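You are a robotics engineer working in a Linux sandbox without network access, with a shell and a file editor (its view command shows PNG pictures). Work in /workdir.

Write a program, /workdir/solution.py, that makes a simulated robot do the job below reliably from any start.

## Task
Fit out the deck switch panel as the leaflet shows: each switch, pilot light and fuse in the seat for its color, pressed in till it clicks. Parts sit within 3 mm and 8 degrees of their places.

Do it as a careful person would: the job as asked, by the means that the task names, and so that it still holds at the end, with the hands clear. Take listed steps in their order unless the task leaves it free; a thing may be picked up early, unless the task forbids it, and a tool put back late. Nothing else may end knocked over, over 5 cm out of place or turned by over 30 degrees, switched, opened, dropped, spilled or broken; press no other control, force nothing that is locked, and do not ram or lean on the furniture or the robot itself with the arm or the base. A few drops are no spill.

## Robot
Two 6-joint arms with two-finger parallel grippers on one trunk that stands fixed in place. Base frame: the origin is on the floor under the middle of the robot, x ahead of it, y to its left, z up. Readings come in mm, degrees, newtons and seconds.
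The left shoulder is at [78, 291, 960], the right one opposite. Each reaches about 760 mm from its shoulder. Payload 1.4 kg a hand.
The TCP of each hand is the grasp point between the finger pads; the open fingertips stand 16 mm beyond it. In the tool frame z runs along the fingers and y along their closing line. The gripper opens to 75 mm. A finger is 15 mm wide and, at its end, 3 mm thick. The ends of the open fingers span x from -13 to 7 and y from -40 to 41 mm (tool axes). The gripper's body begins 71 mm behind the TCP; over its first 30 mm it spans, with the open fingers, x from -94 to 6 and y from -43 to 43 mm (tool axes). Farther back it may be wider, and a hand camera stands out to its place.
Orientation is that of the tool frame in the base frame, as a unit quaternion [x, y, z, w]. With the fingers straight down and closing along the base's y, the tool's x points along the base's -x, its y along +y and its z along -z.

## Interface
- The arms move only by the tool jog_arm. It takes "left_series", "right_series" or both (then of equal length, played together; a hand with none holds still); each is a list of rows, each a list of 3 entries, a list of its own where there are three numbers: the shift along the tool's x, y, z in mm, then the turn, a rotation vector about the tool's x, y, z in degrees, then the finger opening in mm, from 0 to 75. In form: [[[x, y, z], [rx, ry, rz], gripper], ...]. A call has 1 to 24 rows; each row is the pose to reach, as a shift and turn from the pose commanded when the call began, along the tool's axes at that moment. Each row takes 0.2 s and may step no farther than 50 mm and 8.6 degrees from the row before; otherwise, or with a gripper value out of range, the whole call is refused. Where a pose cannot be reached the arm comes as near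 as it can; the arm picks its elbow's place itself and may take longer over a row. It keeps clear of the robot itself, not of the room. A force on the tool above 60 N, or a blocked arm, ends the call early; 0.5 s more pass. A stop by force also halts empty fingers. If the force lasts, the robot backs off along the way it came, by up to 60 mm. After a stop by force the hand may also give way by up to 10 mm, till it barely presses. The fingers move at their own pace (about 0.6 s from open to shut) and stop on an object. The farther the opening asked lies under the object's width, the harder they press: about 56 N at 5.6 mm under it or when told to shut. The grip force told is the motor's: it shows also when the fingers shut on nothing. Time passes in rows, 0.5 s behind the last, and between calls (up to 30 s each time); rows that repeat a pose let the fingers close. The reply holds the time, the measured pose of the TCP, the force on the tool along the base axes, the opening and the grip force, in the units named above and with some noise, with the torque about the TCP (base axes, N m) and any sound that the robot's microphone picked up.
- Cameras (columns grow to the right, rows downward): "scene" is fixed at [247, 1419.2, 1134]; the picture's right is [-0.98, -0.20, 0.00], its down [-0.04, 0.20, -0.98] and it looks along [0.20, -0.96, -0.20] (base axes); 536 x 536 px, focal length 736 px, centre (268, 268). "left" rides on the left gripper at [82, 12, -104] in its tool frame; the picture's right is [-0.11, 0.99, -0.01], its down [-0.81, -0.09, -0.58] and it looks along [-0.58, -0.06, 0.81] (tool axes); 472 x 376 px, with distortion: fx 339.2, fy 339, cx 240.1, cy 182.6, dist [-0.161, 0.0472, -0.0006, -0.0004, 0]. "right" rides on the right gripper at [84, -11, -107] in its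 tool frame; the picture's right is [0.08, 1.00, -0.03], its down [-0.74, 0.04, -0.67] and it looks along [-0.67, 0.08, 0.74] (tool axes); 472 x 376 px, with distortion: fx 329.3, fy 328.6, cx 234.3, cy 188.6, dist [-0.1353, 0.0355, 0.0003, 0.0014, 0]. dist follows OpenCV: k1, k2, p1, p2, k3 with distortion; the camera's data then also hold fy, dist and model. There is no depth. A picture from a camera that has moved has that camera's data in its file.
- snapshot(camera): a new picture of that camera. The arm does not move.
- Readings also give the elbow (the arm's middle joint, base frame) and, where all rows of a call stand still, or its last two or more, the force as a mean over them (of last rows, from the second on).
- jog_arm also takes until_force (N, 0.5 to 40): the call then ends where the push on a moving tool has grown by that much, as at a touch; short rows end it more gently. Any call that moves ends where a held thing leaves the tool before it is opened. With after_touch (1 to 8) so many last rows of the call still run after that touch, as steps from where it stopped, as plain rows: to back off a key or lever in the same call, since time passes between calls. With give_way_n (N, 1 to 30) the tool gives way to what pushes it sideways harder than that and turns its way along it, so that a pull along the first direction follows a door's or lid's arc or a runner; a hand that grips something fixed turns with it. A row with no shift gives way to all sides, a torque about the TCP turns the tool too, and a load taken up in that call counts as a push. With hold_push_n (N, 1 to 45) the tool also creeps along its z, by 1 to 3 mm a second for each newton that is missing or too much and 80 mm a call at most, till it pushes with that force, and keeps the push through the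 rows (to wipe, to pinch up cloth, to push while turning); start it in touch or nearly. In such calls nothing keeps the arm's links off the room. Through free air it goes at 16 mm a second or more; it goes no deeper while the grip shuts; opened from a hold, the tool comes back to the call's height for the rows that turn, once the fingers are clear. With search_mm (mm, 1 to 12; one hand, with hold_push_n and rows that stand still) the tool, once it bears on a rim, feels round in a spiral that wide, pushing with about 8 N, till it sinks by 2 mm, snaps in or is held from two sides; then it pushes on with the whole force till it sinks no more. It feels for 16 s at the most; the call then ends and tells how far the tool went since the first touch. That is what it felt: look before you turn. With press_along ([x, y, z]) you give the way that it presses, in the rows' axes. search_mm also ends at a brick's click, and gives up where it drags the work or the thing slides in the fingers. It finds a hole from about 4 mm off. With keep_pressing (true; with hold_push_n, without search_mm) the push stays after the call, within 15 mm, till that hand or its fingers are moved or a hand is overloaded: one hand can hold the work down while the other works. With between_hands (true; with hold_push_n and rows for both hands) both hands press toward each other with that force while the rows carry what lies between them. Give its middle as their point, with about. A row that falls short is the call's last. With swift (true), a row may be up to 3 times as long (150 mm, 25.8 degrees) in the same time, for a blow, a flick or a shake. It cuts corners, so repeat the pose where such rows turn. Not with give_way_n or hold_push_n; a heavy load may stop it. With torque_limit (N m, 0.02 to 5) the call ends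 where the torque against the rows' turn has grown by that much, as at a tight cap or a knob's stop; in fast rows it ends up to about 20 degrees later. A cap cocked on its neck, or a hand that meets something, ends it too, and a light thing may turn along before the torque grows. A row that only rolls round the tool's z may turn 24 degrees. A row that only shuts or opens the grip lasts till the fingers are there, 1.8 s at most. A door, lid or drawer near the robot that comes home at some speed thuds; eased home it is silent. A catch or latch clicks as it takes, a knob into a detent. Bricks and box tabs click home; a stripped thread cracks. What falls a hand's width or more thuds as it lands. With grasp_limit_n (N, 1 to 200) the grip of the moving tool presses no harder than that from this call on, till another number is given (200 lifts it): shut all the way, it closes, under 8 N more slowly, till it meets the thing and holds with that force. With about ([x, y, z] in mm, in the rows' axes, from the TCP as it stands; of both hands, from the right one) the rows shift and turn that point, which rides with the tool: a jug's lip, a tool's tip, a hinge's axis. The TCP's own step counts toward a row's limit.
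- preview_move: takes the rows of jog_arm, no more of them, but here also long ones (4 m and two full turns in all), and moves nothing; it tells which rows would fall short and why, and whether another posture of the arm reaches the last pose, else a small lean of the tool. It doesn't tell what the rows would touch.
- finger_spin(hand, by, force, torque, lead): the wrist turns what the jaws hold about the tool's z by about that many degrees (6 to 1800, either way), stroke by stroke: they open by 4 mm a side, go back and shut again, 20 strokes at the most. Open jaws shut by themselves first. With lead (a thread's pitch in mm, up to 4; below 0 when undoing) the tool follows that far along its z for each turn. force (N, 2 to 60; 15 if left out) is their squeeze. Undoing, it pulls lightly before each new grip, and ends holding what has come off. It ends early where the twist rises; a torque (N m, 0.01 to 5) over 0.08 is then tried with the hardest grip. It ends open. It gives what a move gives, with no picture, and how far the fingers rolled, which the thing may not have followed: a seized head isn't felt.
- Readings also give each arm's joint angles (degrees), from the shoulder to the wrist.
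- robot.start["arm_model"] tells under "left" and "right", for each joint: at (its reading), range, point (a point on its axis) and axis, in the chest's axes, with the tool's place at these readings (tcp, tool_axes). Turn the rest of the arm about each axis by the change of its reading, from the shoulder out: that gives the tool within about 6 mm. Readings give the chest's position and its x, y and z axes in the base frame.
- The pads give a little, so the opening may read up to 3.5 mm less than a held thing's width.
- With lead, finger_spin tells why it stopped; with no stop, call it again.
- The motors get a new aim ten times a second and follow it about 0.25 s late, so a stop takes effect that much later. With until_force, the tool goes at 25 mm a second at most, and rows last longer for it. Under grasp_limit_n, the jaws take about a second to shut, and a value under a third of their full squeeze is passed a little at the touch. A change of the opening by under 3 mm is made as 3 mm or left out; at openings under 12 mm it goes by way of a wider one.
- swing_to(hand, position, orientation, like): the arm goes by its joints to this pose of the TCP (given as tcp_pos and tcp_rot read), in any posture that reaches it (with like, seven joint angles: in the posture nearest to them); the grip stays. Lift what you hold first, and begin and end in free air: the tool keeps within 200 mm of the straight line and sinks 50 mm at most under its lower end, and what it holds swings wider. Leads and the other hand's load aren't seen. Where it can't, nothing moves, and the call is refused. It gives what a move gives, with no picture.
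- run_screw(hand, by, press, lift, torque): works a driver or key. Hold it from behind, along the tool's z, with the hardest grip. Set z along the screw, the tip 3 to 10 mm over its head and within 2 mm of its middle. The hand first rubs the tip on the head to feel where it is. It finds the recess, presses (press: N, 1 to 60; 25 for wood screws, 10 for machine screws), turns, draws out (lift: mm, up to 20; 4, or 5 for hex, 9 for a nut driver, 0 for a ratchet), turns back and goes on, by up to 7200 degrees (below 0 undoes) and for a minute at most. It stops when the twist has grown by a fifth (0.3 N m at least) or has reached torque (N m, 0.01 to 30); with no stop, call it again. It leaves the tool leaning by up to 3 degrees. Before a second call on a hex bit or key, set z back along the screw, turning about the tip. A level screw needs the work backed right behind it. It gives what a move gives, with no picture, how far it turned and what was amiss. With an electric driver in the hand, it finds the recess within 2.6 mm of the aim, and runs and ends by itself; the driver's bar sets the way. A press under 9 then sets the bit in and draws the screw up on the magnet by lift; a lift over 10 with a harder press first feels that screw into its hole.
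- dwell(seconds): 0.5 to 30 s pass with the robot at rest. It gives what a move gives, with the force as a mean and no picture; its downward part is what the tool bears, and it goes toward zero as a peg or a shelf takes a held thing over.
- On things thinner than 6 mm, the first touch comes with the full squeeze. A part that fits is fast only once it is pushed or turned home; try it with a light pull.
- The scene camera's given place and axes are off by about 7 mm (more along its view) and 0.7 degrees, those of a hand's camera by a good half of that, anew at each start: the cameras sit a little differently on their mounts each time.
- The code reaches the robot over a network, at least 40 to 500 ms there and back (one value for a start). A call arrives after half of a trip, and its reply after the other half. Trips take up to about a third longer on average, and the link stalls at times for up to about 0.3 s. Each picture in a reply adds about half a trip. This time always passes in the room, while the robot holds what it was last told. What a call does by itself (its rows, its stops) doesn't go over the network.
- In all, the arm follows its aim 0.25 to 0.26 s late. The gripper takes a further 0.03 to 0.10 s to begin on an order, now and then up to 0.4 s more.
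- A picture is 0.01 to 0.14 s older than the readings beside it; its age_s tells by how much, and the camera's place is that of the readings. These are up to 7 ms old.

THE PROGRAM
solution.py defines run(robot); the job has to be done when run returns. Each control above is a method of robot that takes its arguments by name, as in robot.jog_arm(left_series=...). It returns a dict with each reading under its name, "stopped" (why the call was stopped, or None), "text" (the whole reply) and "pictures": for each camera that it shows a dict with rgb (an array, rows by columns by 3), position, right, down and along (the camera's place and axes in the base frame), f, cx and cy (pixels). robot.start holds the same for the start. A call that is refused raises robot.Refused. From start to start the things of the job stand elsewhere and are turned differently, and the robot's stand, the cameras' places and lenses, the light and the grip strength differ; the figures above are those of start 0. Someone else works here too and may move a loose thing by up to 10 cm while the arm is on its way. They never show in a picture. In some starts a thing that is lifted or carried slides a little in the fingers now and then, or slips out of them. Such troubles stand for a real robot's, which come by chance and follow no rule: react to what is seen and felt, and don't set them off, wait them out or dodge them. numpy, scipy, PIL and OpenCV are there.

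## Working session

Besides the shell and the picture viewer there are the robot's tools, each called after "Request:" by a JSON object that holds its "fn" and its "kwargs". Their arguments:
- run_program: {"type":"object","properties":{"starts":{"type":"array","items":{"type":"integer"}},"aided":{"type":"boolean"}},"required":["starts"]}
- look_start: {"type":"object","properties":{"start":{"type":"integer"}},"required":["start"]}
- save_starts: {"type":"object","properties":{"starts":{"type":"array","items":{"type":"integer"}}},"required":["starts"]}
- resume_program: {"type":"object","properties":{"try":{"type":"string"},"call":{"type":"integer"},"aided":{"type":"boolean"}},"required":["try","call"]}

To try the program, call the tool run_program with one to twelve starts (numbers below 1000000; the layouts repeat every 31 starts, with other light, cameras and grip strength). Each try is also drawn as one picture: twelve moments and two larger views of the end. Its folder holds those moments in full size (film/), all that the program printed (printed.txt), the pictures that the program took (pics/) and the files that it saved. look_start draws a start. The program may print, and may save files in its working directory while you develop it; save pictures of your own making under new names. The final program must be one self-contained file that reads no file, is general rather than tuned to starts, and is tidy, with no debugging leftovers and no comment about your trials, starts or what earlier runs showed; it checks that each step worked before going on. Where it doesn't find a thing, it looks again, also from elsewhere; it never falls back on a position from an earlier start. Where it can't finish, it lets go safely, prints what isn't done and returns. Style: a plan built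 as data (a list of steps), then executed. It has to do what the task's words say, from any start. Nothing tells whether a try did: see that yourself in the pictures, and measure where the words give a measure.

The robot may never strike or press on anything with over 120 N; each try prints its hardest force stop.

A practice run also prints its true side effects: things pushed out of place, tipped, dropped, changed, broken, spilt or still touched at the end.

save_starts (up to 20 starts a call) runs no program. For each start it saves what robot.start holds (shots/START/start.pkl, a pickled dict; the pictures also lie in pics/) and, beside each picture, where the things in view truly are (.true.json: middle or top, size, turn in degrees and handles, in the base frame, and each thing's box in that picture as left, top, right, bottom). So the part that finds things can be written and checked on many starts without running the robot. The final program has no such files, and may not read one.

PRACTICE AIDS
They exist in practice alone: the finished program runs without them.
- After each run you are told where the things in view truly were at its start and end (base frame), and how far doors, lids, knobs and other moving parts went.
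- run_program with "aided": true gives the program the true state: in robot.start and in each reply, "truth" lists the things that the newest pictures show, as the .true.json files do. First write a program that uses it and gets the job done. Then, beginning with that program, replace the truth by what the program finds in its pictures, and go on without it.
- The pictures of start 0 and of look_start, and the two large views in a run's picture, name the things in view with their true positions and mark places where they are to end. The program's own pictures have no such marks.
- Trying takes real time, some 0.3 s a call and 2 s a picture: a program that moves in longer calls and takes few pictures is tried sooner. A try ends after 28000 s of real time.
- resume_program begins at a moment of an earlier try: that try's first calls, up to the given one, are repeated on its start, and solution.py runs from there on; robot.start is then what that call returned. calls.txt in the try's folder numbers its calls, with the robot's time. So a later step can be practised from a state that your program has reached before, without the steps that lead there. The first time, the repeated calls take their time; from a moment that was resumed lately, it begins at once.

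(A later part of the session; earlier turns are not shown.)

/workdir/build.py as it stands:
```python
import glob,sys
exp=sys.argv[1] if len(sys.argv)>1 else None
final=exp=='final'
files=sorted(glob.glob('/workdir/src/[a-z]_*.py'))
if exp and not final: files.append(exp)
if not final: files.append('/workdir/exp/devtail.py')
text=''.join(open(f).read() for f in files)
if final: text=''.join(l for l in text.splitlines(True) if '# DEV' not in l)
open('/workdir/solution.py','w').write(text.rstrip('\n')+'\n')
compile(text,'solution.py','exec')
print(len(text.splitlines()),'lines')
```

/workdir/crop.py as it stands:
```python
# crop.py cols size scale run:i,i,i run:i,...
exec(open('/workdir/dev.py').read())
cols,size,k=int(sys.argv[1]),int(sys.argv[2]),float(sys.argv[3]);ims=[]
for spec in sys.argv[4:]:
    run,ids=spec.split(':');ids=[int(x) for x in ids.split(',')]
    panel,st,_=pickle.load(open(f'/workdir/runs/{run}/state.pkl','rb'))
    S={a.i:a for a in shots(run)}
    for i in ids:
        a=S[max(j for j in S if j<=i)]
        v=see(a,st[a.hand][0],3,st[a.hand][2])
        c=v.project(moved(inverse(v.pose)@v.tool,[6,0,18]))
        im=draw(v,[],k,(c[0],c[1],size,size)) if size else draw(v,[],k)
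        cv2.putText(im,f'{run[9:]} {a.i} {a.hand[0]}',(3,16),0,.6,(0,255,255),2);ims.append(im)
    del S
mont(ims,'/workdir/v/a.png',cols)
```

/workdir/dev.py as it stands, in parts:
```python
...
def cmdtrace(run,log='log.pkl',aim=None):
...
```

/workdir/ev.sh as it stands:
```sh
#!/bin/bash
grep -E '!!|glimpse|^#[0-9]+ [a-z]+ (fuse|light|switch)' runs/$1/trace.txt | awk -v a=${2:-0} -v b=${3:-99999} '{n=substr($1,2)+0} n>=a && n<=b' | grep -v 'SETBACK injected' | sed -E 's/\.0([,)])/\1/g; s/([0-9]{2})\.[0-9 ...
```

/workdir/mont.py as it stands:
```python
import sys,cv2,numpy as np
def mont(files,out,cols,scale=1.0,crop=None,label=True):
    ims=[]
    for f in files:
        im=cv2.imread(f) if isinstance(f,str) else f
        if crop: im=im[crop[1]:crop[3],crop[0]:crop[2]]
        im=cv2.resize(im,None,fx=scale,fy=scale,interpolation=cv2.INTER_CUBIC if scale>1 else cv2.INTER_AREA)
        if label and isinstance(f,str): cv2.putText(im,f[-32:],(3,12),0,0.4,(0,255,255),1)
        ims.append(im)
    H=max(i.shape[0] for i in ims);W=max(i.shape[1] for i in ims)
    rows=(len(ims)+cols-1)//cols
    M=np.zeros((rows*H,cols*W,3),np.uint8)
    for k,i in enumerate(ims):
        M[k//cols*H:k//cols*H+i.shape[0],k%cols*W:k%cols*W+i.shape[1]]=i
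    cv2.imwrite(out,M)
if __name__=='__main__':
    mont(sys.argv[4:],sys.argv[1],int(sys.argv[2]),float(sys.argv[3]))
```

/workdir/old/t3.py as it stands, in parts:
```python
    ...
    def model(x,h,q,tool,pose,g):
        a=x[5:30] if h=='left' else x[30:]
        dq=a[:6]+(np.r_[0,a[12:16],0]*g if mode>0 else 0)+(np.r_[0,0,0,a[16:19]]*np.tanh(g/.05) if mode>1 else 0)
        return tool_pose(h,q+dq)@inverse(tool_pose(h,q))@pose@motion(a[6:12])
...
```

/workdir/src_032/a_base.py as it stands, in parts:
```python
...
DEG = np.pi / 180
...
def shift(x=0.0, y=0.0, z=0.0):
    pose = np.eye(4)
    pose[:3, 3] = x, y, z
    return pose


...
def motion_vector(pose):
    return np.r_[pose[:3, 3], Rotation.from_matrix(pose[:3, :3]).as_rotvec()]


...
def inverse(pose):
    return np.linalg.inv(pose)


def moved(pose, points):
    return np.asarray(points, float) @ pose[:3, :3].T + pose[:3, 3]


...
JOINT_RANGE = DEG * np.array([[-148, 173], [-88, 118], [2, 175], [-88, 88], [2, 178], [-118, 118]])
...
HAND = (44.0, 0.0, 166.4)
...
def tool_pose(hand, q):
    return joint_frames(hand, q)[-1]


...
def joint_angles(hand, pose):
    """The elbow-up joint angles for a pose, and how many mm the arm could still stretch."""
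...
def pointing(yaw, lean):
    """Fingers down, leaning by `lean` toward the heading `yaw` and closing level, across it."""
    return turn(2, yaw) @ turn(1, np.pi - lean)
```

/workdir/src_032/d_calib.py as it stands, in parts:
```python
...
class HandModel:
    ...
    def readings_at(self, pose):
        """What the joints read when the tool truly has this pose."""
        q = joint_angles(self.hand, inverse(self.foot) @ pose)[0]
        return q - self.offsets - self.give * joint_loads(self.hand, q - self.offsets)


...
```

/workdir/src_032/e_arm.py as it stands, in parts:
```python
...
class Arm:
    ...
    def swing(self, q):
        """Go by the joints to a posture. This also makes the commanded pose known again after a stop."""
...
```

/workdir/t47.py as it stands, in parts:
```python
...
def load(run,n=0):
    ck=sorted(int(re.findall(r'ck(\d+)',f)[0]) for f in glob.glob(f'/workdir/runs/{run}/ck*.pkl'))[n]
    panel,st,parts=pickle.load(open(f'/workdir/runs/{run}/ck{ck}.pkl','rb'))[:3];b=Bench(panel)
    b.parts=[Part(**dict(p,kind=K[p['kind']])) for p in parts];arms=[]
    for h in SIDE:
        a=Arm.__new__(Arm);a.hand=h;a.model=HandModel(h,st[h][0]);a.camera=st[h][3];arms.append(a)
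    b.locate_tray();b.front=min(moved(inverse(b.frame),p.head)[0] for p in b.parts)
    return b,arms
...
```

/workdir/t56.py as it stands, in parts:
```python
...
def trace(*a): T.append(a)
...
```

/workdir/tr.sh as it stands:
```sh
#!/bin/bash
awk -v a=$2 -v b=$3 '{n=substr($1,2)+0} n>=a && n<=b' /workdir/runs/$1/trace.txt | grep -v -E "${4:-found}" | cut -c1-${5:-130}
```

```bash
cd /workdir && for r in runs/032*; do echo "== $r"; grep -E '!!' $r/trace.txt | grep -v -E "NO ROUTE|not where" | sed -E 's/; the commanded.*//' | cut -c1-150; done
```

```text
== runs/032_start124
== runs/032_start131
#460 !! jog_arm None ["right hand out of reach, approached as far as the arm can: row 3 (row 3: the arm would meet the robot's body; short by 8.0 mm a
#463 !! jog_arm None ["right hand out of reach, approached as far as the arm can: row 4 (row 4: the arm would meet the robot's body; short by 13.0 mm 
#463 !! REFUSED swing_to it found no way there; nothing moved
#465 !! jog_arm None ["right hand out of reach, approached as far as the arm can: row 1 (row 1: the arm would meet the robot's body; short by 5.0 mm a
#465 !! REFUSED swing_to it found no way there; nothing moved
#465 !! REFUSED jog_arm row 1 steps farther than a row can; nothing moved
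#465 !! REFUSED swing_to it found no way there; nothing moved
#466 !! REFUSED swing_to it found no way there; nothing moved
#469 !! SETBACK row 1 steps farther than a row can; nothing moved
#472 !! jog_arm None ["right hand out of reach, approached as far as the arm can: row 3 (row 3: the arm would meet the robot's body; short by 8.0 mm a
#475 !! jog_arm None ["right hand out of reach, approached as far as the arm can: row 4 (row 4: the arm would meet the robot's body; short by 12.0 mm 
#475 !! REFUSED swing_to it found no way there; nothing moved
#477 !! jog_arm None ["right hand out of reach, approached as far as the arm can: row 1 (row 1: the arm would meet the robot's body; short by 5.0 mm a
#477 !! REFUSED swing_to it found no way there; nothing moved
#477 !! REFUSED jog_arm row 1 steps farther than a row can; nothing moved
#477 !! REFUSED swing_to it found no way there; nothing moved
#478 !! REFUSED swing_to it found no way there; nothing moved
#481 !! SETBACK row 1 steps farther than a row can; nothing moved
#484 !! jog_arm None ["right hand out of reach, approached as far as the arm can: row 3 (row 3: the arm would meet the robot's body; short by 9.0 mm a
#487 !! jog_arm None ["right hand out of reach, approached as far as the arm can: row 3 (row 3: the arm would meet the robot's body; short by 4.0 mm a
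#487 !! REFUSED swing_to it found no way there; nothing moved
#489 !! jog_arm None ["right hand out of reach, approached as far as the arm can: row 1 (row 1: the arm would meet the robot's body; short by 5.0 mm a
#489 !! REFUSED swing_to it found no way there; nothing moved
#489 !! REFUSED jog_arm row 1 steps farther than a row can; nothing moved
#489 !! REFUSED swing_to it found no way there; nothing moved
#490 !! REFUSED swing_to it found no way there; nothing moved
#493 !! SETBACK row 1 steps farther than a row can; nothing moved
#496 !! jog_arm None ["right hand out of reach, approached as far as the arm can: row 3 (row 3: the arm would meet the robot's body; short by 10.0 mm 
#499 !! jog_arm None ["right hand out of reach, approached as far as the arm can: row 4 (row 4: the arm would meet the robot's body; short by 13.0 mm 
#499 !! REFUSED swing_to it found no way there; nothing moved
#501 !! jog_arm None ["right hand out of reach, approached as far as the arm can: row 1 (row 1: the arm would meet the robot's body; short by 5.0 mm a
#501 !! REFUSED swing_to it found no way there; nothing moved
#501 !! REFUSED jog_arm row 1 steps farther than a row can; nothing moved
#501 !! REFUSED swing_to it found no way there; nothing moved
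#502 !! REFUSED swing_to it found no way there; nothing moved
#505 !! SETBACK row 1 steps farther than a row can; nothing moved
== runs/032_start133
#315 !! RIM
#637 !! SETBACK the arm cannot press so hard in this posture
== runs/032_start134
#321 !! jog_arm stopped in row 7 (right hand): the force on the tool passed its limit at 60 N (the readings are from after the stop)
#326 !! SETBACK stopped in row 7 (right hand): the force on the tool passed its limit at 60 N (the readings are from after the stop)
#366 !! jog_arm stopped in row 7 (right hand): the force on the tool passed its limit at 60 N (the readings are from after the stop)
#371 !! SETBACK stopped in row 7 (right hand): the force on the tool passed its limit at 60 N (the readings are from after the stop)
#489 !! jog_arm None ["right hand out of reach, approached as far as the arm can: row 4 (row 4: the arm would meet the robot's body; short by 9.0 mm a
#492 !! jog_arm None ["right hand out of reach, approached as far as the arm can: row 3 (row 3: the arm would meet the robot's body; short by 4.0 mm a
#492 !! REFUSED swing_to it found no way there; nothing moved
#494 !! jog_arm None ["right hand out of reach, approached as far as the arm can: row 1 (row 1: the arm would meet the robot's body; short by 5.0 mm a
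#494 !! REFUSED swing_to it found no way there; nothing moved
#494 !! REFUSED jog_arm row 1 steps farther than a row can; nothing moved
#494 !! REFUSED swing_to it found no way there; nothing moved
#495 !! REFUSED swing_to it found no way there; nothing moved
#498 !! SETBACK row 1 steps farther than a row can; nothing moved
#501 !! jog_arm None ["right hand out of reach, approached as far as the arm can: row 3 (row 3: the arm would meet the robot's body; short by 5.0 mm a
#504 !! jog_arm None ["right hand out of reach, approached as far as the arm can: row 3 (row 3: the arm would meet the robot's body; short by 8.0 mm a
#507 !! jog_arm None ["right hand out of reach, approached as far as the arm can: row 3 (row 3: the arm would meet the robot's body; short by 4.0 mm a
#508 !! REFUSED jog_arm row 1 steps farther than a row can; nothing moved
#512 !! SETBACK row 1 steps farther than a row can; nothing moved
#515 !! jog_arm None ["right hand out of reach, approached as far as the arm can: row 3 (row 3: the arm would meet the robot's body; short by 5.0 mm a
#522 !! jog_arm None ["right hand out of reach, approached as far as the arm can: row 3 (row 3: the arm would meet the robot's body; short by 4.0 mm a
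#541 !! jog_arm None ["right hand out of reach, approached as far as the arm can: row 4 (row 4: the arm would meet the robot's body; short by 9.0 mm a
#544 !! jog_arm None ["right hand out of reach, approached as far as the arm can: row 4 (row 4: the arm would meet the robot's body; short by 12.0 mm 
#544 !! REFUSED swing_to it found no way there; nothing moved
#546 !! jog_arm None ["right hand out of reach, approached as far as the arm can: row 1 (row 1: the arm would meet the robot's body; short by 5.0 mm a
#546 !! REFUSED swing_to it found no way there; nothing moved
#548 !! jog_arm None ["right hand out of reach, approached as far as the arm can: row 1 (row 1: the arm would meet the robot's body; short by 24.0 mm 
#548 !! REFUSED swing_to it found no way there; nothing moved
#549 !! jog_arm None ["right hand out of reach, approached as far as the arm can: row 1 (row 1: the arm would meet the robot's body; short by 26.0 mm 
#549 !! REFUSED swing_to it found no way there; nothing moved
#550 !! jog_arm None ["right hand out of reach, approached as far as the arm can: row 1 (row 1: the arm would meet the robot's body; short by 26.0 mm 
#550 !! REFUSED swing_to it found no way there; nothing moved
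#551 !! jog_arm None ["right hand out of reach, approached as far as the arm can: row 1 (row 1: the arm would meet the robot's body; short by 26.0 mm 
#551 !! REFUSED swing_to it found no way there; nothing moved
#552 !! jog_arm None ["right hand out of reach, approached as far as the arm can: row 1 (row 1: the arm would meet the robot's body; short by 26.0 mm 
#552 !! REFUSED swing_to it found no way there; nothing moved
#553 !! jog_arm None ["right hand out of reach, approached as far as the arm can: row 1 (row 1: the arm would meet the robot's body; short by 27.0 mm 
#553 !! REFUSED swing_to it found no way there; nothing moved
#554 !! jog_arm None ["right hand out of reach, approached as far as the arm can: row 1 (row 1: the arm would meet the robot's body; short by 26.0 mm 
#554 !! REFUSED swing_to it found no way there; nothing moved
#555 !! jog_arm None ["right hand out of reach, approached as far as the arm can: row 1 (row 1: the arm would meet the robot's body; short by 27.0 mm 
#555 !! REFUSED swing_to it found no way there; nothing moved
#556 !! jog_arm None ["right hand out of reach, approached as far as the arm can: row 1 (row 1: the arm would meet the robot's body; short by 27.0 mm 
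#556 !! REFUSED swing_to it found no way there; nothing moved
#557 !! jog_arm None ["right hand out of reach, approached as far as the arm can: row 1 (row 1: the arm would meet the robot's body; short by 26.0 mm 
#557 !! REFUSED swing_to it found no way there; nothing moved
#558 !! jog_arm None ["right hand out of reach, approached as far as the arm can: row 1 (row 1: the arm would meet the robot's body; short by 26.0 mm 
#558 !! REFUSED swing_to it found no way there; nothing moved
#559 !! jog_arm None ["right hand out of reach, approached as far as the arm can: row 1 (row 1: the arm would meet the robot's body; short by 27.0 mm 
#559 !! REFUSED swing_to it found no way there; nothing moved
#560 !! jog_arm None ["right hand out of reach, approached as far as the arm can: row 1 (row 1: the arm would meet the robot's body; short by 28.0 mm 
#560 !! REFUSED swing_to it found no way there; nothing moved
#561 !! jog_arm None ["right hand out of reach, approached as far as the arm can: row 1 (row 1: the arm would meet the robot's body; short by 28.0 mm 
#561 !! REFUSED swing_to it found no way there; nothing moved
#562 !! jog_arm None ["right hand out of reach, approached as far as the arm can: row 1 (row 1: the arm would meet the robot's body; short by 28.0 mm 
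#562 !! REFUSED swing_to it found no way there; nothing moved
#563 !! jog_arm None ["right hand out of reach, approached as far as the arm can: row 1 (row 1: the arm would meet the robot's body; short by 27.0 mm 
#563 !! REFUSED swing_to it found no way there; nothing moved
#564 !! jog_arm None ["right hand out of reach, approached as far as the arm can: row 1 (row 1: the arm would meet the robot's body; short by 28.0 mm 
#564 !! REFUSED swing_to it found no way there; nothing moved
#565 !! jog_arm None ["right hand out of reach, approached as far as the arm can: row 1 (row 1: the arm would meet the robot's body; short by 29.0 mm 
#565 !! REFUSED swing_to it found no way there; nothing moved
#566 !! jog_arm None ["right hand out of reach, approached as far as the arm can: row 1 (row 1: the arm would meet the robot's body; short by 29.0 mm 
#566 !! REFUSED swing_to it found no way there; nothing moved
#567 !! jog_arm None ["right hand out of reach, approached as far as the arm can: row 1 (row 1: the arm would meet the robot's body; short by 29.0 mm 
#567 !! REFUSED swing_to it found no way there; nothing moved
#569 !! REFUSED swing_to it found no way there; nothing moved
#571 !! REFUSED swing_to it found no way there; nothing moved
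#574 !! SETBACK the fingers missed the part
#592 !! jog_arm None ['right hand out of reach, approached as far as the arm can: row 1 (row 1: joint 6 at its end (1 is at the shoulder); short by 4.
#603 !! jog_arm None ['right hand out of reach, approached as far as the arm can: row 2 (row 2: joint 6 at its end (1 is at the shoulder); short by 4.
#605 !! jog_arm None ['right hand out of reach, approached as far as the arm can: row 1 (row 1: joint 6 at its end (1 is at the shoulder); short by 4.
#607 !! jog_arm None ['right hand out of reach, approached as far as the arm can: row 1 (row 1: joint 6 at its end (1 is at the shoulder); short by 5.
#609 !! jog_arm None ['right hand out of reach, approached as far as the arm can: row 1 (row 1: joint 6 at its end (1 is at the shoulder); short by 6.
#611 !! jog_arm None ['right hand out of reach, approached as far as the arm can: row 1 (row 1: joint 6 at its end (1 is at the shoulder); short by 6.
#613 !! jog_arm None ['right hand out of reach, approached as far as the arm can: row 1 (row 1: joint 6 at its end (1 is at the shoulder); short by 7.
#649 !! jog_arm stopped in row 11 (right hand): the arm was blocked
#654 !! SETBACK stopped in row 11 (right hand): the arm was blocked
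#748    !! SLID 3.2 [1.28, 1.32, 1.21, 1.52, 1.23]
== runs/032_start135
#546 !! RIM
#567 !! SETBACK the arm cannot press so hard in this posture
== runs/032_start137
#239 !! RIM
#537 !! RIM
== runs/032_start138
#263 !! jog_arm stopped in row 8 (left hand): the force on the tool passed its limit at 60 N (the readings are from after the stop)
#268 !! SETBACK stopped in row 8 (left hand): the force on the tool passed its limit at 60 N (the readings are from after the stop)
#412 !! RIM
== runs/032_start139
#782 !! SETBACK the fingers missed the part
== runs/032_start140
#416 !! jog_arm stopped in row 11 (right hand): the force on the tool passed its limit at 60 N (the readings are from after the stop)
#421 !! SETBACK stopped in row 11 (right hand): the force on the tool passed its limit at 60 N (the readings are from after the stop)
#492 !! jog_arm stopped in row 7 (right hand): the force on the tool passed its limit at 60 N (the readings are from after the stop)
#497 !! SETBACK stopped in row 7 (right hand): the force on the tool passed its limit at 60 N (the readings are from after the stop)
== runs/032_start141
== runs/032_start142
== runs/032_start143
```

```bash
cd /workdir && cat > t62.py <<'E'
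exec(open('/workdir/dev.py').read())
np.set_printoptions(precision=0)
for run,ids in (('032_start131',range(455,467)),('032_start134',list(range(486,493))+list(range(512,523)))):
    L=pickle.load(open(f'runs/{run}/log.pkl','rb'))
    for i in ids:
        n,k,r=L[i]
        if n=='jog_arm': print(run[-3:],i,len(k.get('right_series',k.get('left_series'))),np.array(r['right_tcp_pos']),np.delete(r['right_joint angles'],2),np.array(r['right_elbow']),'BODY' if 'body' in r['text'] else '')
    print([l for l in L[ids[5]][2]['text'].split('\n') if 'body' in l])
E
python t62.py; ./ev.sh 032_start131 440 600 | grep ' light '; ./ev.sh 032_start134 480 800 | grep -E ' light |glimpse'
```

```text
131 455 5 [573. -88. 812.] [ 24.  60.  55.  42. 103.  27.] [ 286. -198. 1094.] 
131 456 11 [574. -88. 838.] [ 24.  58.  51.  47. 103.  27.] [ 283. -200. 1099.] 
131 457 7 [552. -85. 862.] [ 26.  52.  58.  48. 103.  28.] [ 265. -202. 1123.] 
131 459 21 [ 306. -340.  867.] [ -6. -32. 165.  -1.  96.   5.] [ -60. -287. 1183.] 
131 460 7 [ 307. -340.  856.] [ -6. -28. 166.  -5.  95.   5.] [ -45. -288. 1192.] BODY
131 463 12 [ 311. -340.  851.] [ -6. -25. 166.  -8.  96.   6.] [ -33. -290. 1199.] BODY
131 465 24 [ 311. -340.  851.] [ -6. -25. 166.  -8.  96.   6.] [ -33. -290. 1199.] BODY
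131 466 5 [ 312. -340.  851.] [ -6. -25. 166.  -8.  96.   6.] [ -32. -290. 1199.] 
["right hand out of reach, approached as far as the arm can: row 3 (row 3: the arm would meet the robot's body; short by 8.0 mm and 0.0 degrees)"]
134 486 23 [ 280. -402.  958.] [-20.   3. 107.  70.  93. -18.] [  91. -311. 1224.] 
134 488 16 [ 276. -332.  864.] [ -3. -38. 164.  12. 100.  10.] [ -83. -293. 1168.] 
134 489 7 [ 283. -336.  844.] [ -4. -30. 166.   3.  99.   9.] [ -53. -291. 1188.] BODY
134 492 11 [ 286. -336.  839.] [ -4. -27. 166.   0. 100.  10.] [ -39. -294. 1195.] BODY
134 512 6 [ 264. -340.  869.] [-10. -43. 164.  17.  92.   1.] [ -98. -272. 1153.] 
134 514 5 [ 274. -337.  859.] [ -8. -37. 164.  11.  94.   3.] [ -77. -281. 1171.] 
134 515 6 [ 282. -340.  841.] [ -8. -30. 167.   2.  94.   3.] [ -49. -284. 1190.] BODY
134 518 5 [ 282. -339.  841.] [ -8. -30. 167.   2.  94.   3.] [ -49. -285. 1190.] 
134 519 11 [ 283. -340.  869.] [ -8. -35. 162.  12.  94.   3.] [ -72. -282. 1175.] 
134 520 6 [ 263. -336.  871.] [ -7. -44. 164.  18.  94.   4.] [-103. -279. 1149.] 
134 522 15 [ 263. -338.  870.] [ -8. -42. 163.  19.  94.   3.] [ -95. -278. 1156.] BODY
[]
#457 green light 1 [ 354 -354 760] r w15 lean48 seat1 c9
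#469 green light 1 [ 356 -355 759] r w15 lean48 seat1 c9
#481 green light 1 [ 357 -355 758] r w15 lean48 seat1 c9
#493 green light 1 [ 359 -356 758] r w15 lean48 seat1 c9
#505 green light 1 [ 408 -280 760 ] r w15 lean48 seat1 c9
#537 yellow light 2 [ 352 -208 760] l w15 lean30 seat2 c5
#573 green light 3 [ 359 -355 757] r w15 lean34 seat3 c6
#484 yellow light 2 [ 327 -345 755] r w14 lean42 seat2 c7
#498 yellow light 2 [ 330 -347 754 ] r w14 lean42 seat2 c7
#512 yellow light 2 [ 329 -346 754] r w14 lean42 seat2 c7
#538 yellow light 2 [ 329 -347 754] r w14 lean42 seat2 c7
#583 glimpse yellow [ 326 -345 760] 0.91 3 [(1.87,329,-346,757,1,18,72,T),(1.86,329,-346,756,-1,21,69,T)]
#583 yellow light 2 [ 329 -346 756] [ 1. 18 72] r w14 lean40 seat2 c11
#654 yellow light 2 [588 75 784] l w14 lean28 seat2 c5
#682 green light 3 [ 379 -356 754] r w14 lean36 seat3 c6
#727 red light 4 [ 343 -276 754] r w14 lean30 seat4 c5
#763 yellow light 5 [ 394 -287 755 ] r w14 lean26 seat5 c5
```

```bash
cd /workdir && cat > t62.py <<'E'
exec(open('/workdir/dev.py').read())
np.set_printoptions(precision=0)
run=sys.argv[1];h=sys.argv[2]
for i,hh,n,c,q,T,r in cmdtrace(run):
    if hh==h and i in eval(sys.argv[3]): print(i,n,T[:3,3],'cmd',c/DEG,'q',q/DEG,np.array(r[h+'_contact_force']),r[h+'_gripper_width'],'STOP' if r['stopped'] else '', 'snap' if 'snap' in r['text'] else '')
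E
python t62.py 032_start134 right '[590,592,601,603,605,*range(644,655)]'; ./tr.sh 032_start134 583 654 'panel|out of reach' 110; python - <<'E'
import pickle
s=pickle.load(open('/workdir/shots/19/start.pkl','rb'));print([j['range'] for j in s['arm_model']['right']['joints']])
E
```

```text
590 11 [ 314. -356.  764.] cmd [ -34.   36.  123.   47.   42. -116.] q [ -34.   36.  123.   47.   42. -116.] [-1.  0.  0.] 29.9  
592 2 [ 318. -359.  764.] cmd [ -35.   36.  123.   46.   41. -121.] q [ -35.   36.  123.   46.   42. -118.] [0. 1. 0.] 29.9  
601 2 [ 316. -357.  764.] cmd [ -35.   36.  123.   48.   41. -121.] q [ -35.   36.  124.   45.   42. -117.] [ 1. -1. -2.] 29.9  
603 2 [ 323. -358.  764.] cmd [ -35.   38.  121.   48.   42. -122.] q [ -34.   36.  123.   45.   41. -118.] [-0.  1.  0.] 29.9  
605 2 [ 323. -358.  764.] cmd [ -35.   37.  123.   47.   41. -121.] q [ -34.   36.  123.   45.   41. -118.] [-0. -1.  1.] 29.9  
644 14 [585.  77. 804.] cmd [36. 85. 14. 47. 89. -1.] q [36. 83. 15. 44. 89. -1.] [-1. -2.  5.] 13.7  
645 14 [585.  78. 804.] cmd [36. 85. 14. 47. 89. -1.] q [36. 82. 16. 43. 89. -1.] [-2. -1.  4.] 13.7  
646 16 [586.  76. 804.] cmd [36. 85. 14. 47. 89. -1.] q [35. 79. 22. 40. 89. -1.] [-2. -1.  6.] 13.7  
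647 16 [586.  77. 803.] cmd [36. 85. 14. 47. 89. -1.] q [35. 78. 26. 38. 89. -1.] [-0. -0.  6.] 13.7  
648 16 [586.  77. 803.] cmd [36. 85. 14. 47. 89. -1.] q [35. 82. 17. 43. 89. -1.] [-2.  0.  6.] 13.7  
649 18 [582.  76. 796.] cmd [36. 85. 14. 47. 89. -1.] q [36. 80. 22. 41. 89. -1.] [-5. -4.  7.] 13.7 STOP 
651 4 [585.  77. 804.] cmd [36. 83. 14. 45. 89. -1.] q [36. 81. 18. 43. 89. -1.] [-1. -1. -0.] 13.3  
652 5 [587.  78. 812.] cmd [36. 81. 18. 43. 89. -1.] q [36. 83. 14. 45. 89. -1.] [-1. -0. -0.] 30.2  
653 11 [582.  73. 838.] cmd [35. 73. 26. 42. 89. -1.] q [36. 74. 24. 43. 89. -1.] [ 2.  1. -1.] 30.2  
654 6 [567.  59. 861.] cmd [35. 61. 43. 36. 88. -2.] q [35. 62. 44. 36. 89. -1.] [ 2.  2. -1.] 30.2  
#583   glimpse yellow [ 326.8 -345.6  760.6] 0.91 3 [(1.87, 329.0, -346.0, 757.0, 1.0, 18.0, 72.0, True), (1.8
#583 yellow light 2 [ 329.1 -346.2  756.6] [ 1. 18. 72.] r w14 lean40 seat2 c11
#587    part 1.35 -3.2 -3.3 -0.4 | -0.2 0.4 10.7
#589    part 1.34 1.5 2.0 -0.9 | -0.3 0.4 0.8
#591    part 1.51 0.1 1.0 -0.5 | 1.3 0.0 0.2
#615    part 1.33 0.8 0.2 0.2 | 0.6 0.0 -0.9
#615   at part 16 2.6 -0.3 -0.8 | -1.7 0.4 -0.3
#616   shut -0.3 -0.1 -0.0 | -0.0 0.1 0.0 14.0
#619    held 1.49 w 14.0 -0.3 -0.2 0.9 | 1.8 -0.5 -0.0
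#624    held 1.47 w 14.0 -0.4 0.1 1.2 | 1.3 -1.5 -0.0
#626    held 1.63 w 14.0 -0.5 0.0 0.9 | 1.8 -2.1 -0.0
#638   hover 0 12 -0.3 -0.2 15.9 | 0.5 -0.6 0.1
#639    down 3.0 1.9 8.9 | 1.1 -1.4 -0.2 [-0.8 -1.1 -0.7]
#640    push 3 (0.0, 4) 2.5 1.7 5.1 | 0.7 -0.8 -0.1 [-1.5 -1.2  2.5] False
#641    push 3 (0.0, 4) 2.5 1.7 5.0 | 0.7 -0.8 -0.1 [-1.  -0.4  2.7] False
#642    stroke 16 (0.0, 24) 1.8 1.3 4.4 | 0.5 -0.4 -0.0 [-1.8  0.2  5.1] False
#643    stroke 22 (0.0, 32) 2.0 1.7 5.4 | 0.6 -0.6 0.1 [-1.1 -0.7  3.8] False
#644    stroke 28 (0.0, 41) 1.4 1.3 4.2 | 0.4 -0.4 0.1 [-0.8 -1.8  4.8] False
#645    stroke 33 (0.1, 43) 1.2 1.8 4.0 | 0.6 -0.3 0.2 [-2.1 -0.7  4. ] False
#646    stroke 37 (0.2, 42) 1.1 2.2 3.7 | 0.8 -0.5 0.3 [-2.3 -1.3  5.9] False
#647    stroke 41 (0.25, 43) 1.3 2.0 3.5 | 1.1 -0.9 0.2 [-0.5 -0.3  6.2] False
#648    stroke 45 (0.3, 44) 1.1 1.6 3.1 | 0.5 -0.4 0.4 [-1.7  0.4  6.2] False
#649 !! jog_arm stopped in row 11 (right hand): the arm was blocked; the commanded pose is now the measured on
#651    push 0 (0.0, 0) 1.3 0.6 3.7 | 0.3 -0.5 0.2 [-1.  -0.6 -0.2] False
#654 !! SETBACK stopped in row 11 (right hand): the arm was blocked; the commanded pose is now the measured on
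#654 yellow light 2 [588.   75.9 784.5] [ 0.  0. 90.] l w14 lean28 seat2 c5Traceback (most recent call last):
  File "<stdin>", line 2, in <module>
KeyError: 'joints'
```

```bash
cd /workdir && ./tr.sh 032_start139 765 800 'panel' 150; for a in "134 317 321" "134 362 366" "138 259 263" "140 411 416" "140 488 492"; do set -- $a; ./tr.sh 032_start$1 $2 $3 'panel|jog_arm|down|push' 110; done
```

```text
#777    part 0.85 0.0 -0.8 0.3 | -0.0 -0.0 0.3
#777   at part 19 2.7 -1.2 10.2 | -0.3 -0.7 -0.1
#778   shut -0.2 -0.9 1.0 | -0.3 0.0 0.0 0.0
#782 !! SETBACK the fingers missed the part
#791   glimpse white [565.3 215.3 768. ] 0.6 3 [(1.4, 565.0, 217.0, 768.0, -0.0, 0.0, 90.0, False), (1.4, 566.0, 216.0, 769.0, -0.0, 0.0, 90.0, False)
#791 white switch 3 [565.5 217.  768.5] [-0.  0. 90.] l w19 lean26 seat3 c5
#795    part 1.68 -0.7 0.2 -0.1 | -0.2 -0.0 -0.1
#797    part 1.67 0.5 0.1 -0.4 | -0.1 0.0 -0.0
#799    part 1.63 -0.1 0.6 -0.2 | -0.0 0.0 0.0
#317    stroke 11 (0.0, 17) -1.7 1.9 4.9 | -1.0 0.4 0.6 [-2.1 -1.8  3.6] False
#319    stroke 16 (0.0, 25) -1.5 1.4 3.5 | -0.7 -0.2 0.5 [-3.  -1.4  6.1] False
#320    stroke 22 (0.0, 34) -1.8 2.4 3.2 | -0.5 0.1 0.6 [1.7 1.8 6.3] False
#363    stroke 16 (0.0, 23) -0.4 -0.4 4.7 | -0.1 -0.1 0.1 [-1.1  0.1  6. ] False
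#364    stroke 22 (0.0, 31) -0.6 -0.2 3.6 | -0.2 0.2 0.2 [-4.5 -1.3  4.1] False
#365    stroke 28 (0.0, 40) -0.4 -0.2 3.4 | -0.1 -0.1 0.2 [-1.2  0.   6.4] False
#260    stroke 16 (0.0, 20) -0.9 0.1 4.5 | 0.1 0.1 0.1 [-3.5  1.8  7.5] False
#261    stroke 22 (0.0, 28) -1.0 -0.3 4.3 | 0.1 -0.1 -0.1 [-1.6 -0.4  7.4] False
#262    stroke 28 (0.0, 36) -1.0 0.0 3.6 | 0.2 -0.1 0.0 [-3.8  1.   5.9] False
#411    stroke 11 (0.0, 16) -1.4 -1.1 4.0 | -0.2 0.0 -0.4 [-5.  -3.7  2.9] False
#413    stroke 16 (0.0, 24) -1.8 -0.3 4.3 | 0.3 -0.5 -0.4 [-2.7 -1.3  3.1] False
#414    stroke 22 (0.0, 32) -1.5 -0.0 4.2 | 0.2 -0.4 -0.4 [-1.1  0.   6.7] False
#415    stroke 28 (0.0, 41) -2.0 0.3 3.1 | 0.2 -0.1 -0.4 [-4.3 -2.2  5.1] False
#488    stroke 16 (0.0, 20) -0.1 0.5 4.0 | 0.1 -0.2 0.2 [-3.1 -1.7  5.7] False
#489    stroke 22 (0.0, 27) -0.4 0.4 3.4 | 0.1 -0.3 0.2 [-3.7 -2.   3.9] False
#490    stroke 28 (0.0, 35) -0.2 0.6 3.2 | -0.0 -0.3 0.2 [-1.1  0.6  5.6] False
#491    stroke 33 (0.0, 41) -0.2 0.9 3.0 | -0.0 0.1 0.3 [-1.3 -1.2  3.9] False
```

```bash
cd /workdir && ./tr.sh 032_start139 740 777 'panel' 150 | tail -9; grep 'found switch' runs/032_start139/trace.txt | cut -c1-300;  python crop.py 4 170 2 032_start139:751,754,756,777,785,787,795,799; python -c "
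import pickle
s=pickle.load(open('/workdir/shots/19/start.pkl','rb'));print(str(s['arm_model']['right'])[:100]);L=pickle.load(open('layouts.pkl','rb'));print(L[139%31]['S'])"
```

```text
#743    stroke 16 (0.0, 14) -0.5 0.5 0.8 | -0.1 -0.1 -0.0 [-1.7  0.4  6.5] False
#744    stroke 22 (0.0, 20) -0.0 1.0 0.3 | 0.1 -0.0 0.1 [-0.5  0.5  5.2] True
#745    push 0 (0.0, 0) 0.2 0.4 0.6 | -0.1 -0.1 0.1 [ 1.1 -1.5  2.1] True
#748 white switch 3 [571.3 214.9 768.2] [ 0. -0. 90.] l w19 lean26 seat3 c6
#752    part 1.13 -0.6 -1.9 -0.6 | -0.0 0.0 -8.9
#754    part 1.10 0.5 -0.5 -0.1 | -0.1 0.0 0.7
#756    part 1.04 -0.4 0.4 -0.1 | -0.0 0.0 0.5
#777    part 0.85 0.0 -0.8 0.3 | -0.0 -0.0 0.3
#777   at part 19 2.7 -1.2 10.2 | -0.3 -0.7 -0.1
#106   found switch 6 [('black', None, 556.0, 297.0, 0.95), ('red', 1, 611.0, 444.0, 0.94), ('black', None, 466.0, 279.0, 0.93), ('red', 2, 480.0, 460.0, 0.9), ('white', None, 647.0, 309.0, 0.81), ('white', None, 571.0, 215.0, 0.8)] missing []
{'at': [-33.25, 4.44, 0.0, 95.0, 80.2, 90.54, -33.0], 'range': [[-148.0, 173.0], [-88.0, 118.0], [0.
[[559. 298.   8.]
 [469. 279.  37.]
 [565. 218.  24.]
 [613. 443.   1.]
 [649. 309. -17.]
 [483. 458. -41.]]
```

View /workdir/v/a.png

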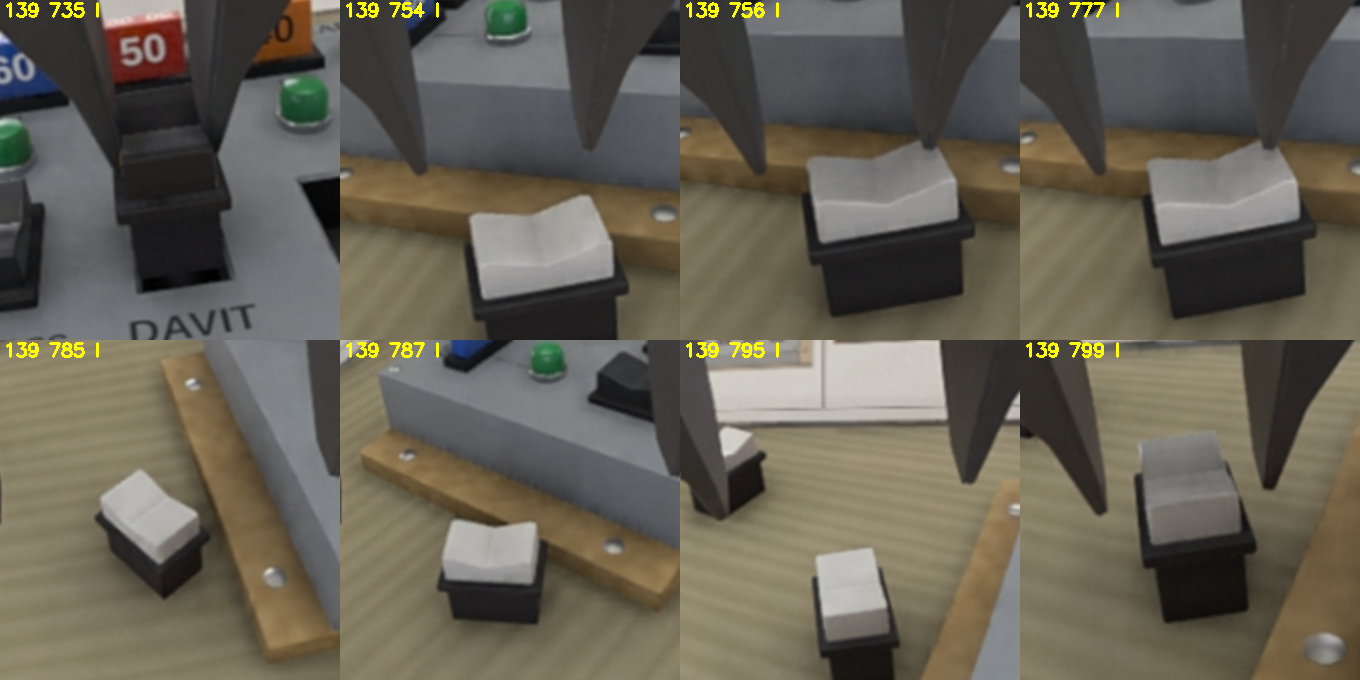

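```bash
cd /workdir && cat > t63.py <<'E'
import glob,re,sys,numpy as np,collections
R=collections.defaultdict(list)
for d in sorted(sum((glob.glob('runs/%s*'%p) for p in sys.argv[1:]),[])):
    key=None
    for l in open(d+'/trace.txt'):
        m=re.match(r'#\d+ ([a-z]+) (fuse|light|switch) \d \[.*?\] \[.* (-?\d+)\.\]',l)
        if m: key=(m[2],m[1],int(m[3])>80);n=0;continue
        m=re.match(r'#(\d+)\s+part (\S+)',l)
        if m and key:
            if n==0:R[key].append((float(m[2]),d[5:8]+d[14:],m[1]))
            n+=1
for k in sorted(R):
    if k[2]: print(k[:2],len(R[k]),np.median([x[0] for x in R[k]]).round(2),sorted(R[k])[:4])
E
python t63.py 030 032
cat > exp/p1.py <<'E'


def run(robot):
    arm = Arm(robot, "right")
    arm.swing(arm.model.readings_at(arm.rest))
    left = Arm(robot, "left")
    left.swing(left.model.readings_at(left.rest))
    rng = np.random.default_rng(1)
    out = []
    while len(out) < 700:
        pose = shift(rng.uniform(220, 420), rng.uniform(-480, 120), rng.uniform(745, 900)) @ pointing(rng.uniform(-120, 120) * DEG, rng.uniform(-36, 56) * DEG)
        q, stretch = joint_angles("right", pose)
        if stretch < 10 or (q < JOINT_RANGE[:, 0] + 2 * DEG).any() or (q > JOINT_RANGE[:, 1] - 2 * DEG).any():
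            continue
        rows = []
        for share in (0.25, 0.5, 0.75, 1):
            step = motion_vector(inverse(arm.aim) @ tool_pose("right", arm.q + share * (q - arm.q)))
            rows.append([step[:3].tolist(), (step[3:] / DEG).tolist(), 75])
        try:
            text = robot.r.preview_move(right_series=rows)["text"]
        except robot.Refused as e:
            text = "REF " + str(e)
        out.append((pose, q, text))
    pickle.dump(out, open("prev.pkl", "wb"))
E
python build.py exp/p1.py
```

```text
('fuse', 'blue') 24 1.87 [(1.79, '032138', '166'), (1.8, '032137', '170'), (1.81, '032124', '171'), (1.81, '032140', '166')]
('fuse', 'green') 15 1.83 [(1.74, '032137', '427'), (1.78, '032139', '354'), (1.78, '032143', '352'), (1.79, '032133', '412')]
('fuse', 'orange') 23 1.89 [(1.74, '032141', '331'), (1.75, '032139', '310'), (1.77, '032140', '335'), (1.78, '032133', '336')]
('fuse', 'red') 24 1.85 [(1.73, '032124', '241'), (1.74, '032137', '259'), (1.77, '032133', '243'), (1.77, '032141', '247')]
('fuse', 'yellow') 24 1.91 [(1.75, '032134', '375'), (1.76, '032137', '474'), (1.77, '032141', '413'), (1.78, '032140', '425')]
('light', 'green') 31 1.81 [(1.68, '032140', '501'), (1.7, '032131', '509'), (1.7, '032137', '644'), (1.73, '032142', '976')]
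('light', 'red') 24 1.87 [(1.75, '032133', '666'), (1.75, '032134', '731'), (1.8, '032137', '772'), (1.82, '032135', '635')]
('light', 'yellow') 29 1.84 [(0.0, '032134', '517'), (1.68, '032134', '503'), (1.76, '032143', '629'), (1.77, '032134', '543')]
('switch', 'black') 26 1.92 [(0.37, '032143', '731'), (1.86, '032141', '708'), (1.88, '032133', '860'), (1.88, '032142', '1110')]
('switch', 'red') 25 1.84 [(1.77, '032139', '905'), (1.78, '032137', '999'), (1.79, '032139', '835'), (1.8, '032134', '966')]
('switch', 'white') 26 1.72 [(1.13, '032139', '752'), (1.56, '032141', '772'), (1.6, '032134', '931'), (1.66, '032135', '872')]
2017 lines
```

Request:
{"fn": "run_program", "kwargs": {"starts": [0]}}

```text
start 0: the program ran to its end; ended at 220 s after 702 calls; force stops 0; side effects: none; picture: runs/033_start0/film.png
truly, at the start (base frame, mm): rocker switch middle [506.0, 458.0, 762.0], turned -120.0 degrees; pilot light middle [388.0, -318.0, 764.0], turned 148.0 degrees; fuse middle [498.0, -135.0, 769.0], turned 100.0 degrees; rocker switch middle [540.0, 400.0, 762.0], turned 75.0 degrees; pilot light middle [375.0, -238.0, 764.0], turned 132.0 degrees; fuse middle [557.0, -125.0, 769.0], turned -76.0 degrees; rocker switch middle [377.0, 490.0, 762.0], turned -101.0 degrees; pilot light middle [447.0, -308.0, 764.0], turned -94.0 degrees; fuse middle [570.0, -204.0, 769.0], turned -80.0 degrees; rocker switch middle [357.0, 418.0, 762.0], turned -106.0 degrees; pilot light middle [419.0, -149.0, 764.0], turned -66.0 degrees; fuse middle [512.0, -214.0, 769.0], turned -80.0 degrees; rocker switch middle [509.0, 538.0, 762.0], turned 86.0 degrees; pilot light middle [433.0, -228.0, 764.0], turned -104.0 degrees; fuse middle [526.0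, -294.0, 769.0], turned 100.0 degrees; rocker switch middle [423.0, 328.0, 762.0], turned -73.0 degrees
truly, at the end (base frame, mm): rocker switch middle [506.0, 458.0, 762.0], turned -120.0 degrees; pilot light middle [388.0, -318.0, 764.0], turned 148.0 degrees; fuse middle [498.0, -135.0, 769.0], turned 100.0 degrees; rocker switch middle [540.0, 400.0, 762.0], turned 75.0 degrees; pilot light middle [375.0, -238.0, 764.0], turned 132.0 degrees; fuse middle [557.0, -125.0, 769.0], turned -76.0 degrees; rocker switch middle [377.0, 490.0, 762.0], turned -101.0 degrees; pilot light middle [447.0, -308.0, 764.0], turned -94.0 degrees; fuse middle [570.0, -204.0, 769.0], turned -80.0 degrees; rocker switch middle [357.0, 418.0, 762.0], turned -106.0 degrees; pilot light middle [419.0, -149.0, 764.0], turned -66.0 degrees; fuse middle [512.0, -214.0, 769.0], turned -80.0 degrees; rocker switch middle [509.0, 538.0, 762.0], turned 86.0 degrees; pilot light middle [433.0, -228.0, 764.0], turned -104.0 degrees; fuse middle [526.0, -294.0, 769.0], turned 100.0 degrees; rocker switch middle [423.0, 328.0, 762.0], turned -73.0 degrees
real 148 s cpu 2
```

```bash
cd /workdir && python build.py && cat > t64.py <<'E'
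exec(open('/workdir/dev.py').read())
np.set_printoptions(precision=0)
P=pickle.load(open('runs/033_start0/prev.pkl','rb'))
import re
print(Counter(re.sub(r'[\d.]+','N',t)[:150] for _,_,t in P).most_common(4))
bad=[(p,q,t) for p,q,t in P if 'row 4:' in t];ok=[(p,q,t) for p,q,t in P if 'row 4:' not in t]
print(len(bad),len(ok),'max elbow ok',np.sort([q[2]/DEG for _,q,_ in ok])[-8:])
for p,q,t in sorted(bad,key=lambda b:b[1][2]):
    if q[2]<165*DEG: print(p[:3,3],q/DEG,moved(p,-np.array(HAND)),moved(p,[84,0,-107]),t.split('row 4:')[1][:75].replace("the arm would meet the robot's",''))
print('ok nearest',sorted((round(moved(p,-np.array(HAND))[0]),round(moved(p,-np.array(HAND))[1])) for p,q,t in ok)[:25])
E
python t64.py | cut -c1-330 | head -60
```

```text
1993 lines
[('every row is in reach', 662), ("right hand would fall short: row N (row N: the arm would meet the robot's body; short by N mm and N degrees; no clear posture reaches the last pose fr", 35), ("right hand would fall short: row N, N (row N: the arm would meet the robot's body; short by N mm and N degrees; no clear posture reache
36 664 max elbow ok [161. 162. 165. 165. 166. 166. 170. 172.]
[263.  51. 754.] [ 69.  51.  87.  54. 126. 110.] [209.  92. 912.] [157. 130. 786.]   body; short by 64.0 mm and 9.0 degrees; no 
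[241. 101. 809.] [ 74.  41.  91.  41. 125.  77.] [178. 107. 969.] [110. 114. 846.]   body; short by 48.0 mm and 4.0 degrees; no 
[295.  45. 863.] [ 70.  28. 105.  33. 140.  71.] [ 193.   60. 1000.] [161.  65. 863.]   body; short by 6.0 mm and 1.0 degrees; no c
[293.  50. 777.] [ 63.  33. 115.   6. 115.  42.] [234.  34. 938.] [166.  16. 815.]   body; short by 39.0 mm and 3.0 degrees; no 
[307.  43. 804.] [ 66.  31. 116.   7. 134.  55.] [209.  41. 946.] [171.  40. 810.]   body; short by 34.0 mm and 4.0 degrees; no 
[275. -34. 797.] [ 58.  26. 116.  35. 118.  85.] [240. -16. 965.] [165.  24. 852.]   body; short by 15.0 mm and 2.0 degrees; no 
[228. -19. 782.] [ 60.  28. 117.  38. 107. 101.] [222. -14. 954.] [142.  53. 859.]   body; short by 8.0 mm and 1.0 degrees; no c
[222. -96. 781.] [ 66.  33. 117.  43. 102. -42.] [191.  -8. 925.] [ 238. -141.  909.]   body; short by 35.0 mm and 10.0 degrees; no
[269. -63. 756.] [ 54.  30. 123.  28. 114.  92.] [246. -45. 926.] [173.  11. 819.]   body; short by 39.0 mm and 6.0 degrees; no 
[275. -70. 791.] [ 55.  23. 124.  31. 121.  87.] [235. -46. 957.] [167.  -4. 840.]   body; short by 27.0 mm and 4.0 degrees; no 
[229.  12. 782.] [ 61.  24. 126.   8.  86. -11.] [221. -11. 952.] [ 193. -101.  847.]   body; short by 7.0 mm and 1.0 degrees; no c
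[234. -41. 754.] [ 59.  25. 131.  11. 108.  55.] [215. -42. 925.] [117. -46. 823.]   body; short by 76.0 mm and 6.0 degrees; no 
[257.  18. 827.] [ 65.  13. 137.  -9. 111.  24.] [188. -28. 978.] [145. -57. 846.]   body; short by 50.0 mm and 7.0 degrees; no 
[281.   3. 823.] [ 64.  15. 142. -20. 121.  29.] [186. -37. 961.] [156. -50. 824.]   body; short by 55.0 mm and 8.0 degrees; no 
[ 227. -422.  761.] [-50.  19. 143.  22.  86.  54.] [ 212. -480.  922.] [ 245. -351.  876.]   body; short by 7.0 mm and 4.0 degrees; no c
[234. -85. 753.] [ 53.  19. 143.  -0. 102.  32.] [216. -91. 924.] [ 124. -124.  822.]   body; short by 72.0 mm and 6.0 degrees; no 
[243.  47. 791.] [ 63.  23. 144. -37.  93.   3.] [192. -38. 932.] [173. -69. 795.]   body; short by 12.0 mm and 2.0 degrees; no 
[251. -22. 789.] [ 68.  18. 147. -21. 125.  38.] [160. -53. 931.] [122. -65. 796.]   body; short by 98.0 mm and 15.0 degrees; no
[ 251. -123.  758.] [ 54.  17. 147.   3. 122.  68.] [ 198. -107.  920.] [128. -86. 800.]   body; short by 79.0 mm and 14.0 degrees; no
[304. -82. 755.] [ 56.  27. 149. -30. 129.  43.] [205. -84. 895.] [168. -84. 759.]   body; short by 30.0 mm and 6.0 degrees; ano
[ 234. -299.  814.] [ 40.  12. 149.  34. 118. -59.] [ 206. -178.  934.] [ 237. -315.  949.]   body; short by 9.0 mm and 8.0 degrees; no c
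[ 280. -194.  809.] [ 43.   1. 151.  14. 129.  68.] [ 214. -156.  963.] [ 165. -127.  834.]   body; short by 28.0 mm and 9.0 degrees; no 
[227. -20. 816.] [ 57.   5. 151. -18.  82.  -8.] [196. -94. 969.] [ 176. -144.  838.]   body; short by 17.0 mm and 3.0 degrees; no 
[ 242. -213.  762.] [ 27.   3. 162.  -6.  96.  16.] [ 223. -216.  933.] [ 127. -234.  831.]   body; short by 47.0 mm and 5.0 degrees; no 
[ 287. -275.  839.] [ 26. -19. 163.   6. 127.  46.] [ 209. -229.  985.] [ 170. -206.  851.]   body; short by 9.0 mm and 4.0 degrees; no c
[ 244. -338.  754.] [ 14.  12. 164.   2. 104. -99.] [ 210. -261.  904.] [ 265. -388.  878.]   body; short by 13.0 mm and 9.0 degrees; no 
[ 222. -236.  761.] [ 33.   1. 164.   4. 115.  66.] [ 192. -214.  929.] [ 122. -164.  818.]   body; short by 48.0 mm and 13.0 degrees; no
ok nearest [(141, -157), (145, 4), (153, -465), (153, -380), (163, -476), (164, -37), (183, -479), (188, -51), (190, -159), (191, 36), (194, -248), (194, 100), (196, -394), (199, -426), (203, -145), (207, -162), (209, -551), (211, -14), (213, 116), (214, -408), (216, -332), (216, -310), (217, -540), (217, -283), (219, -227)]
```

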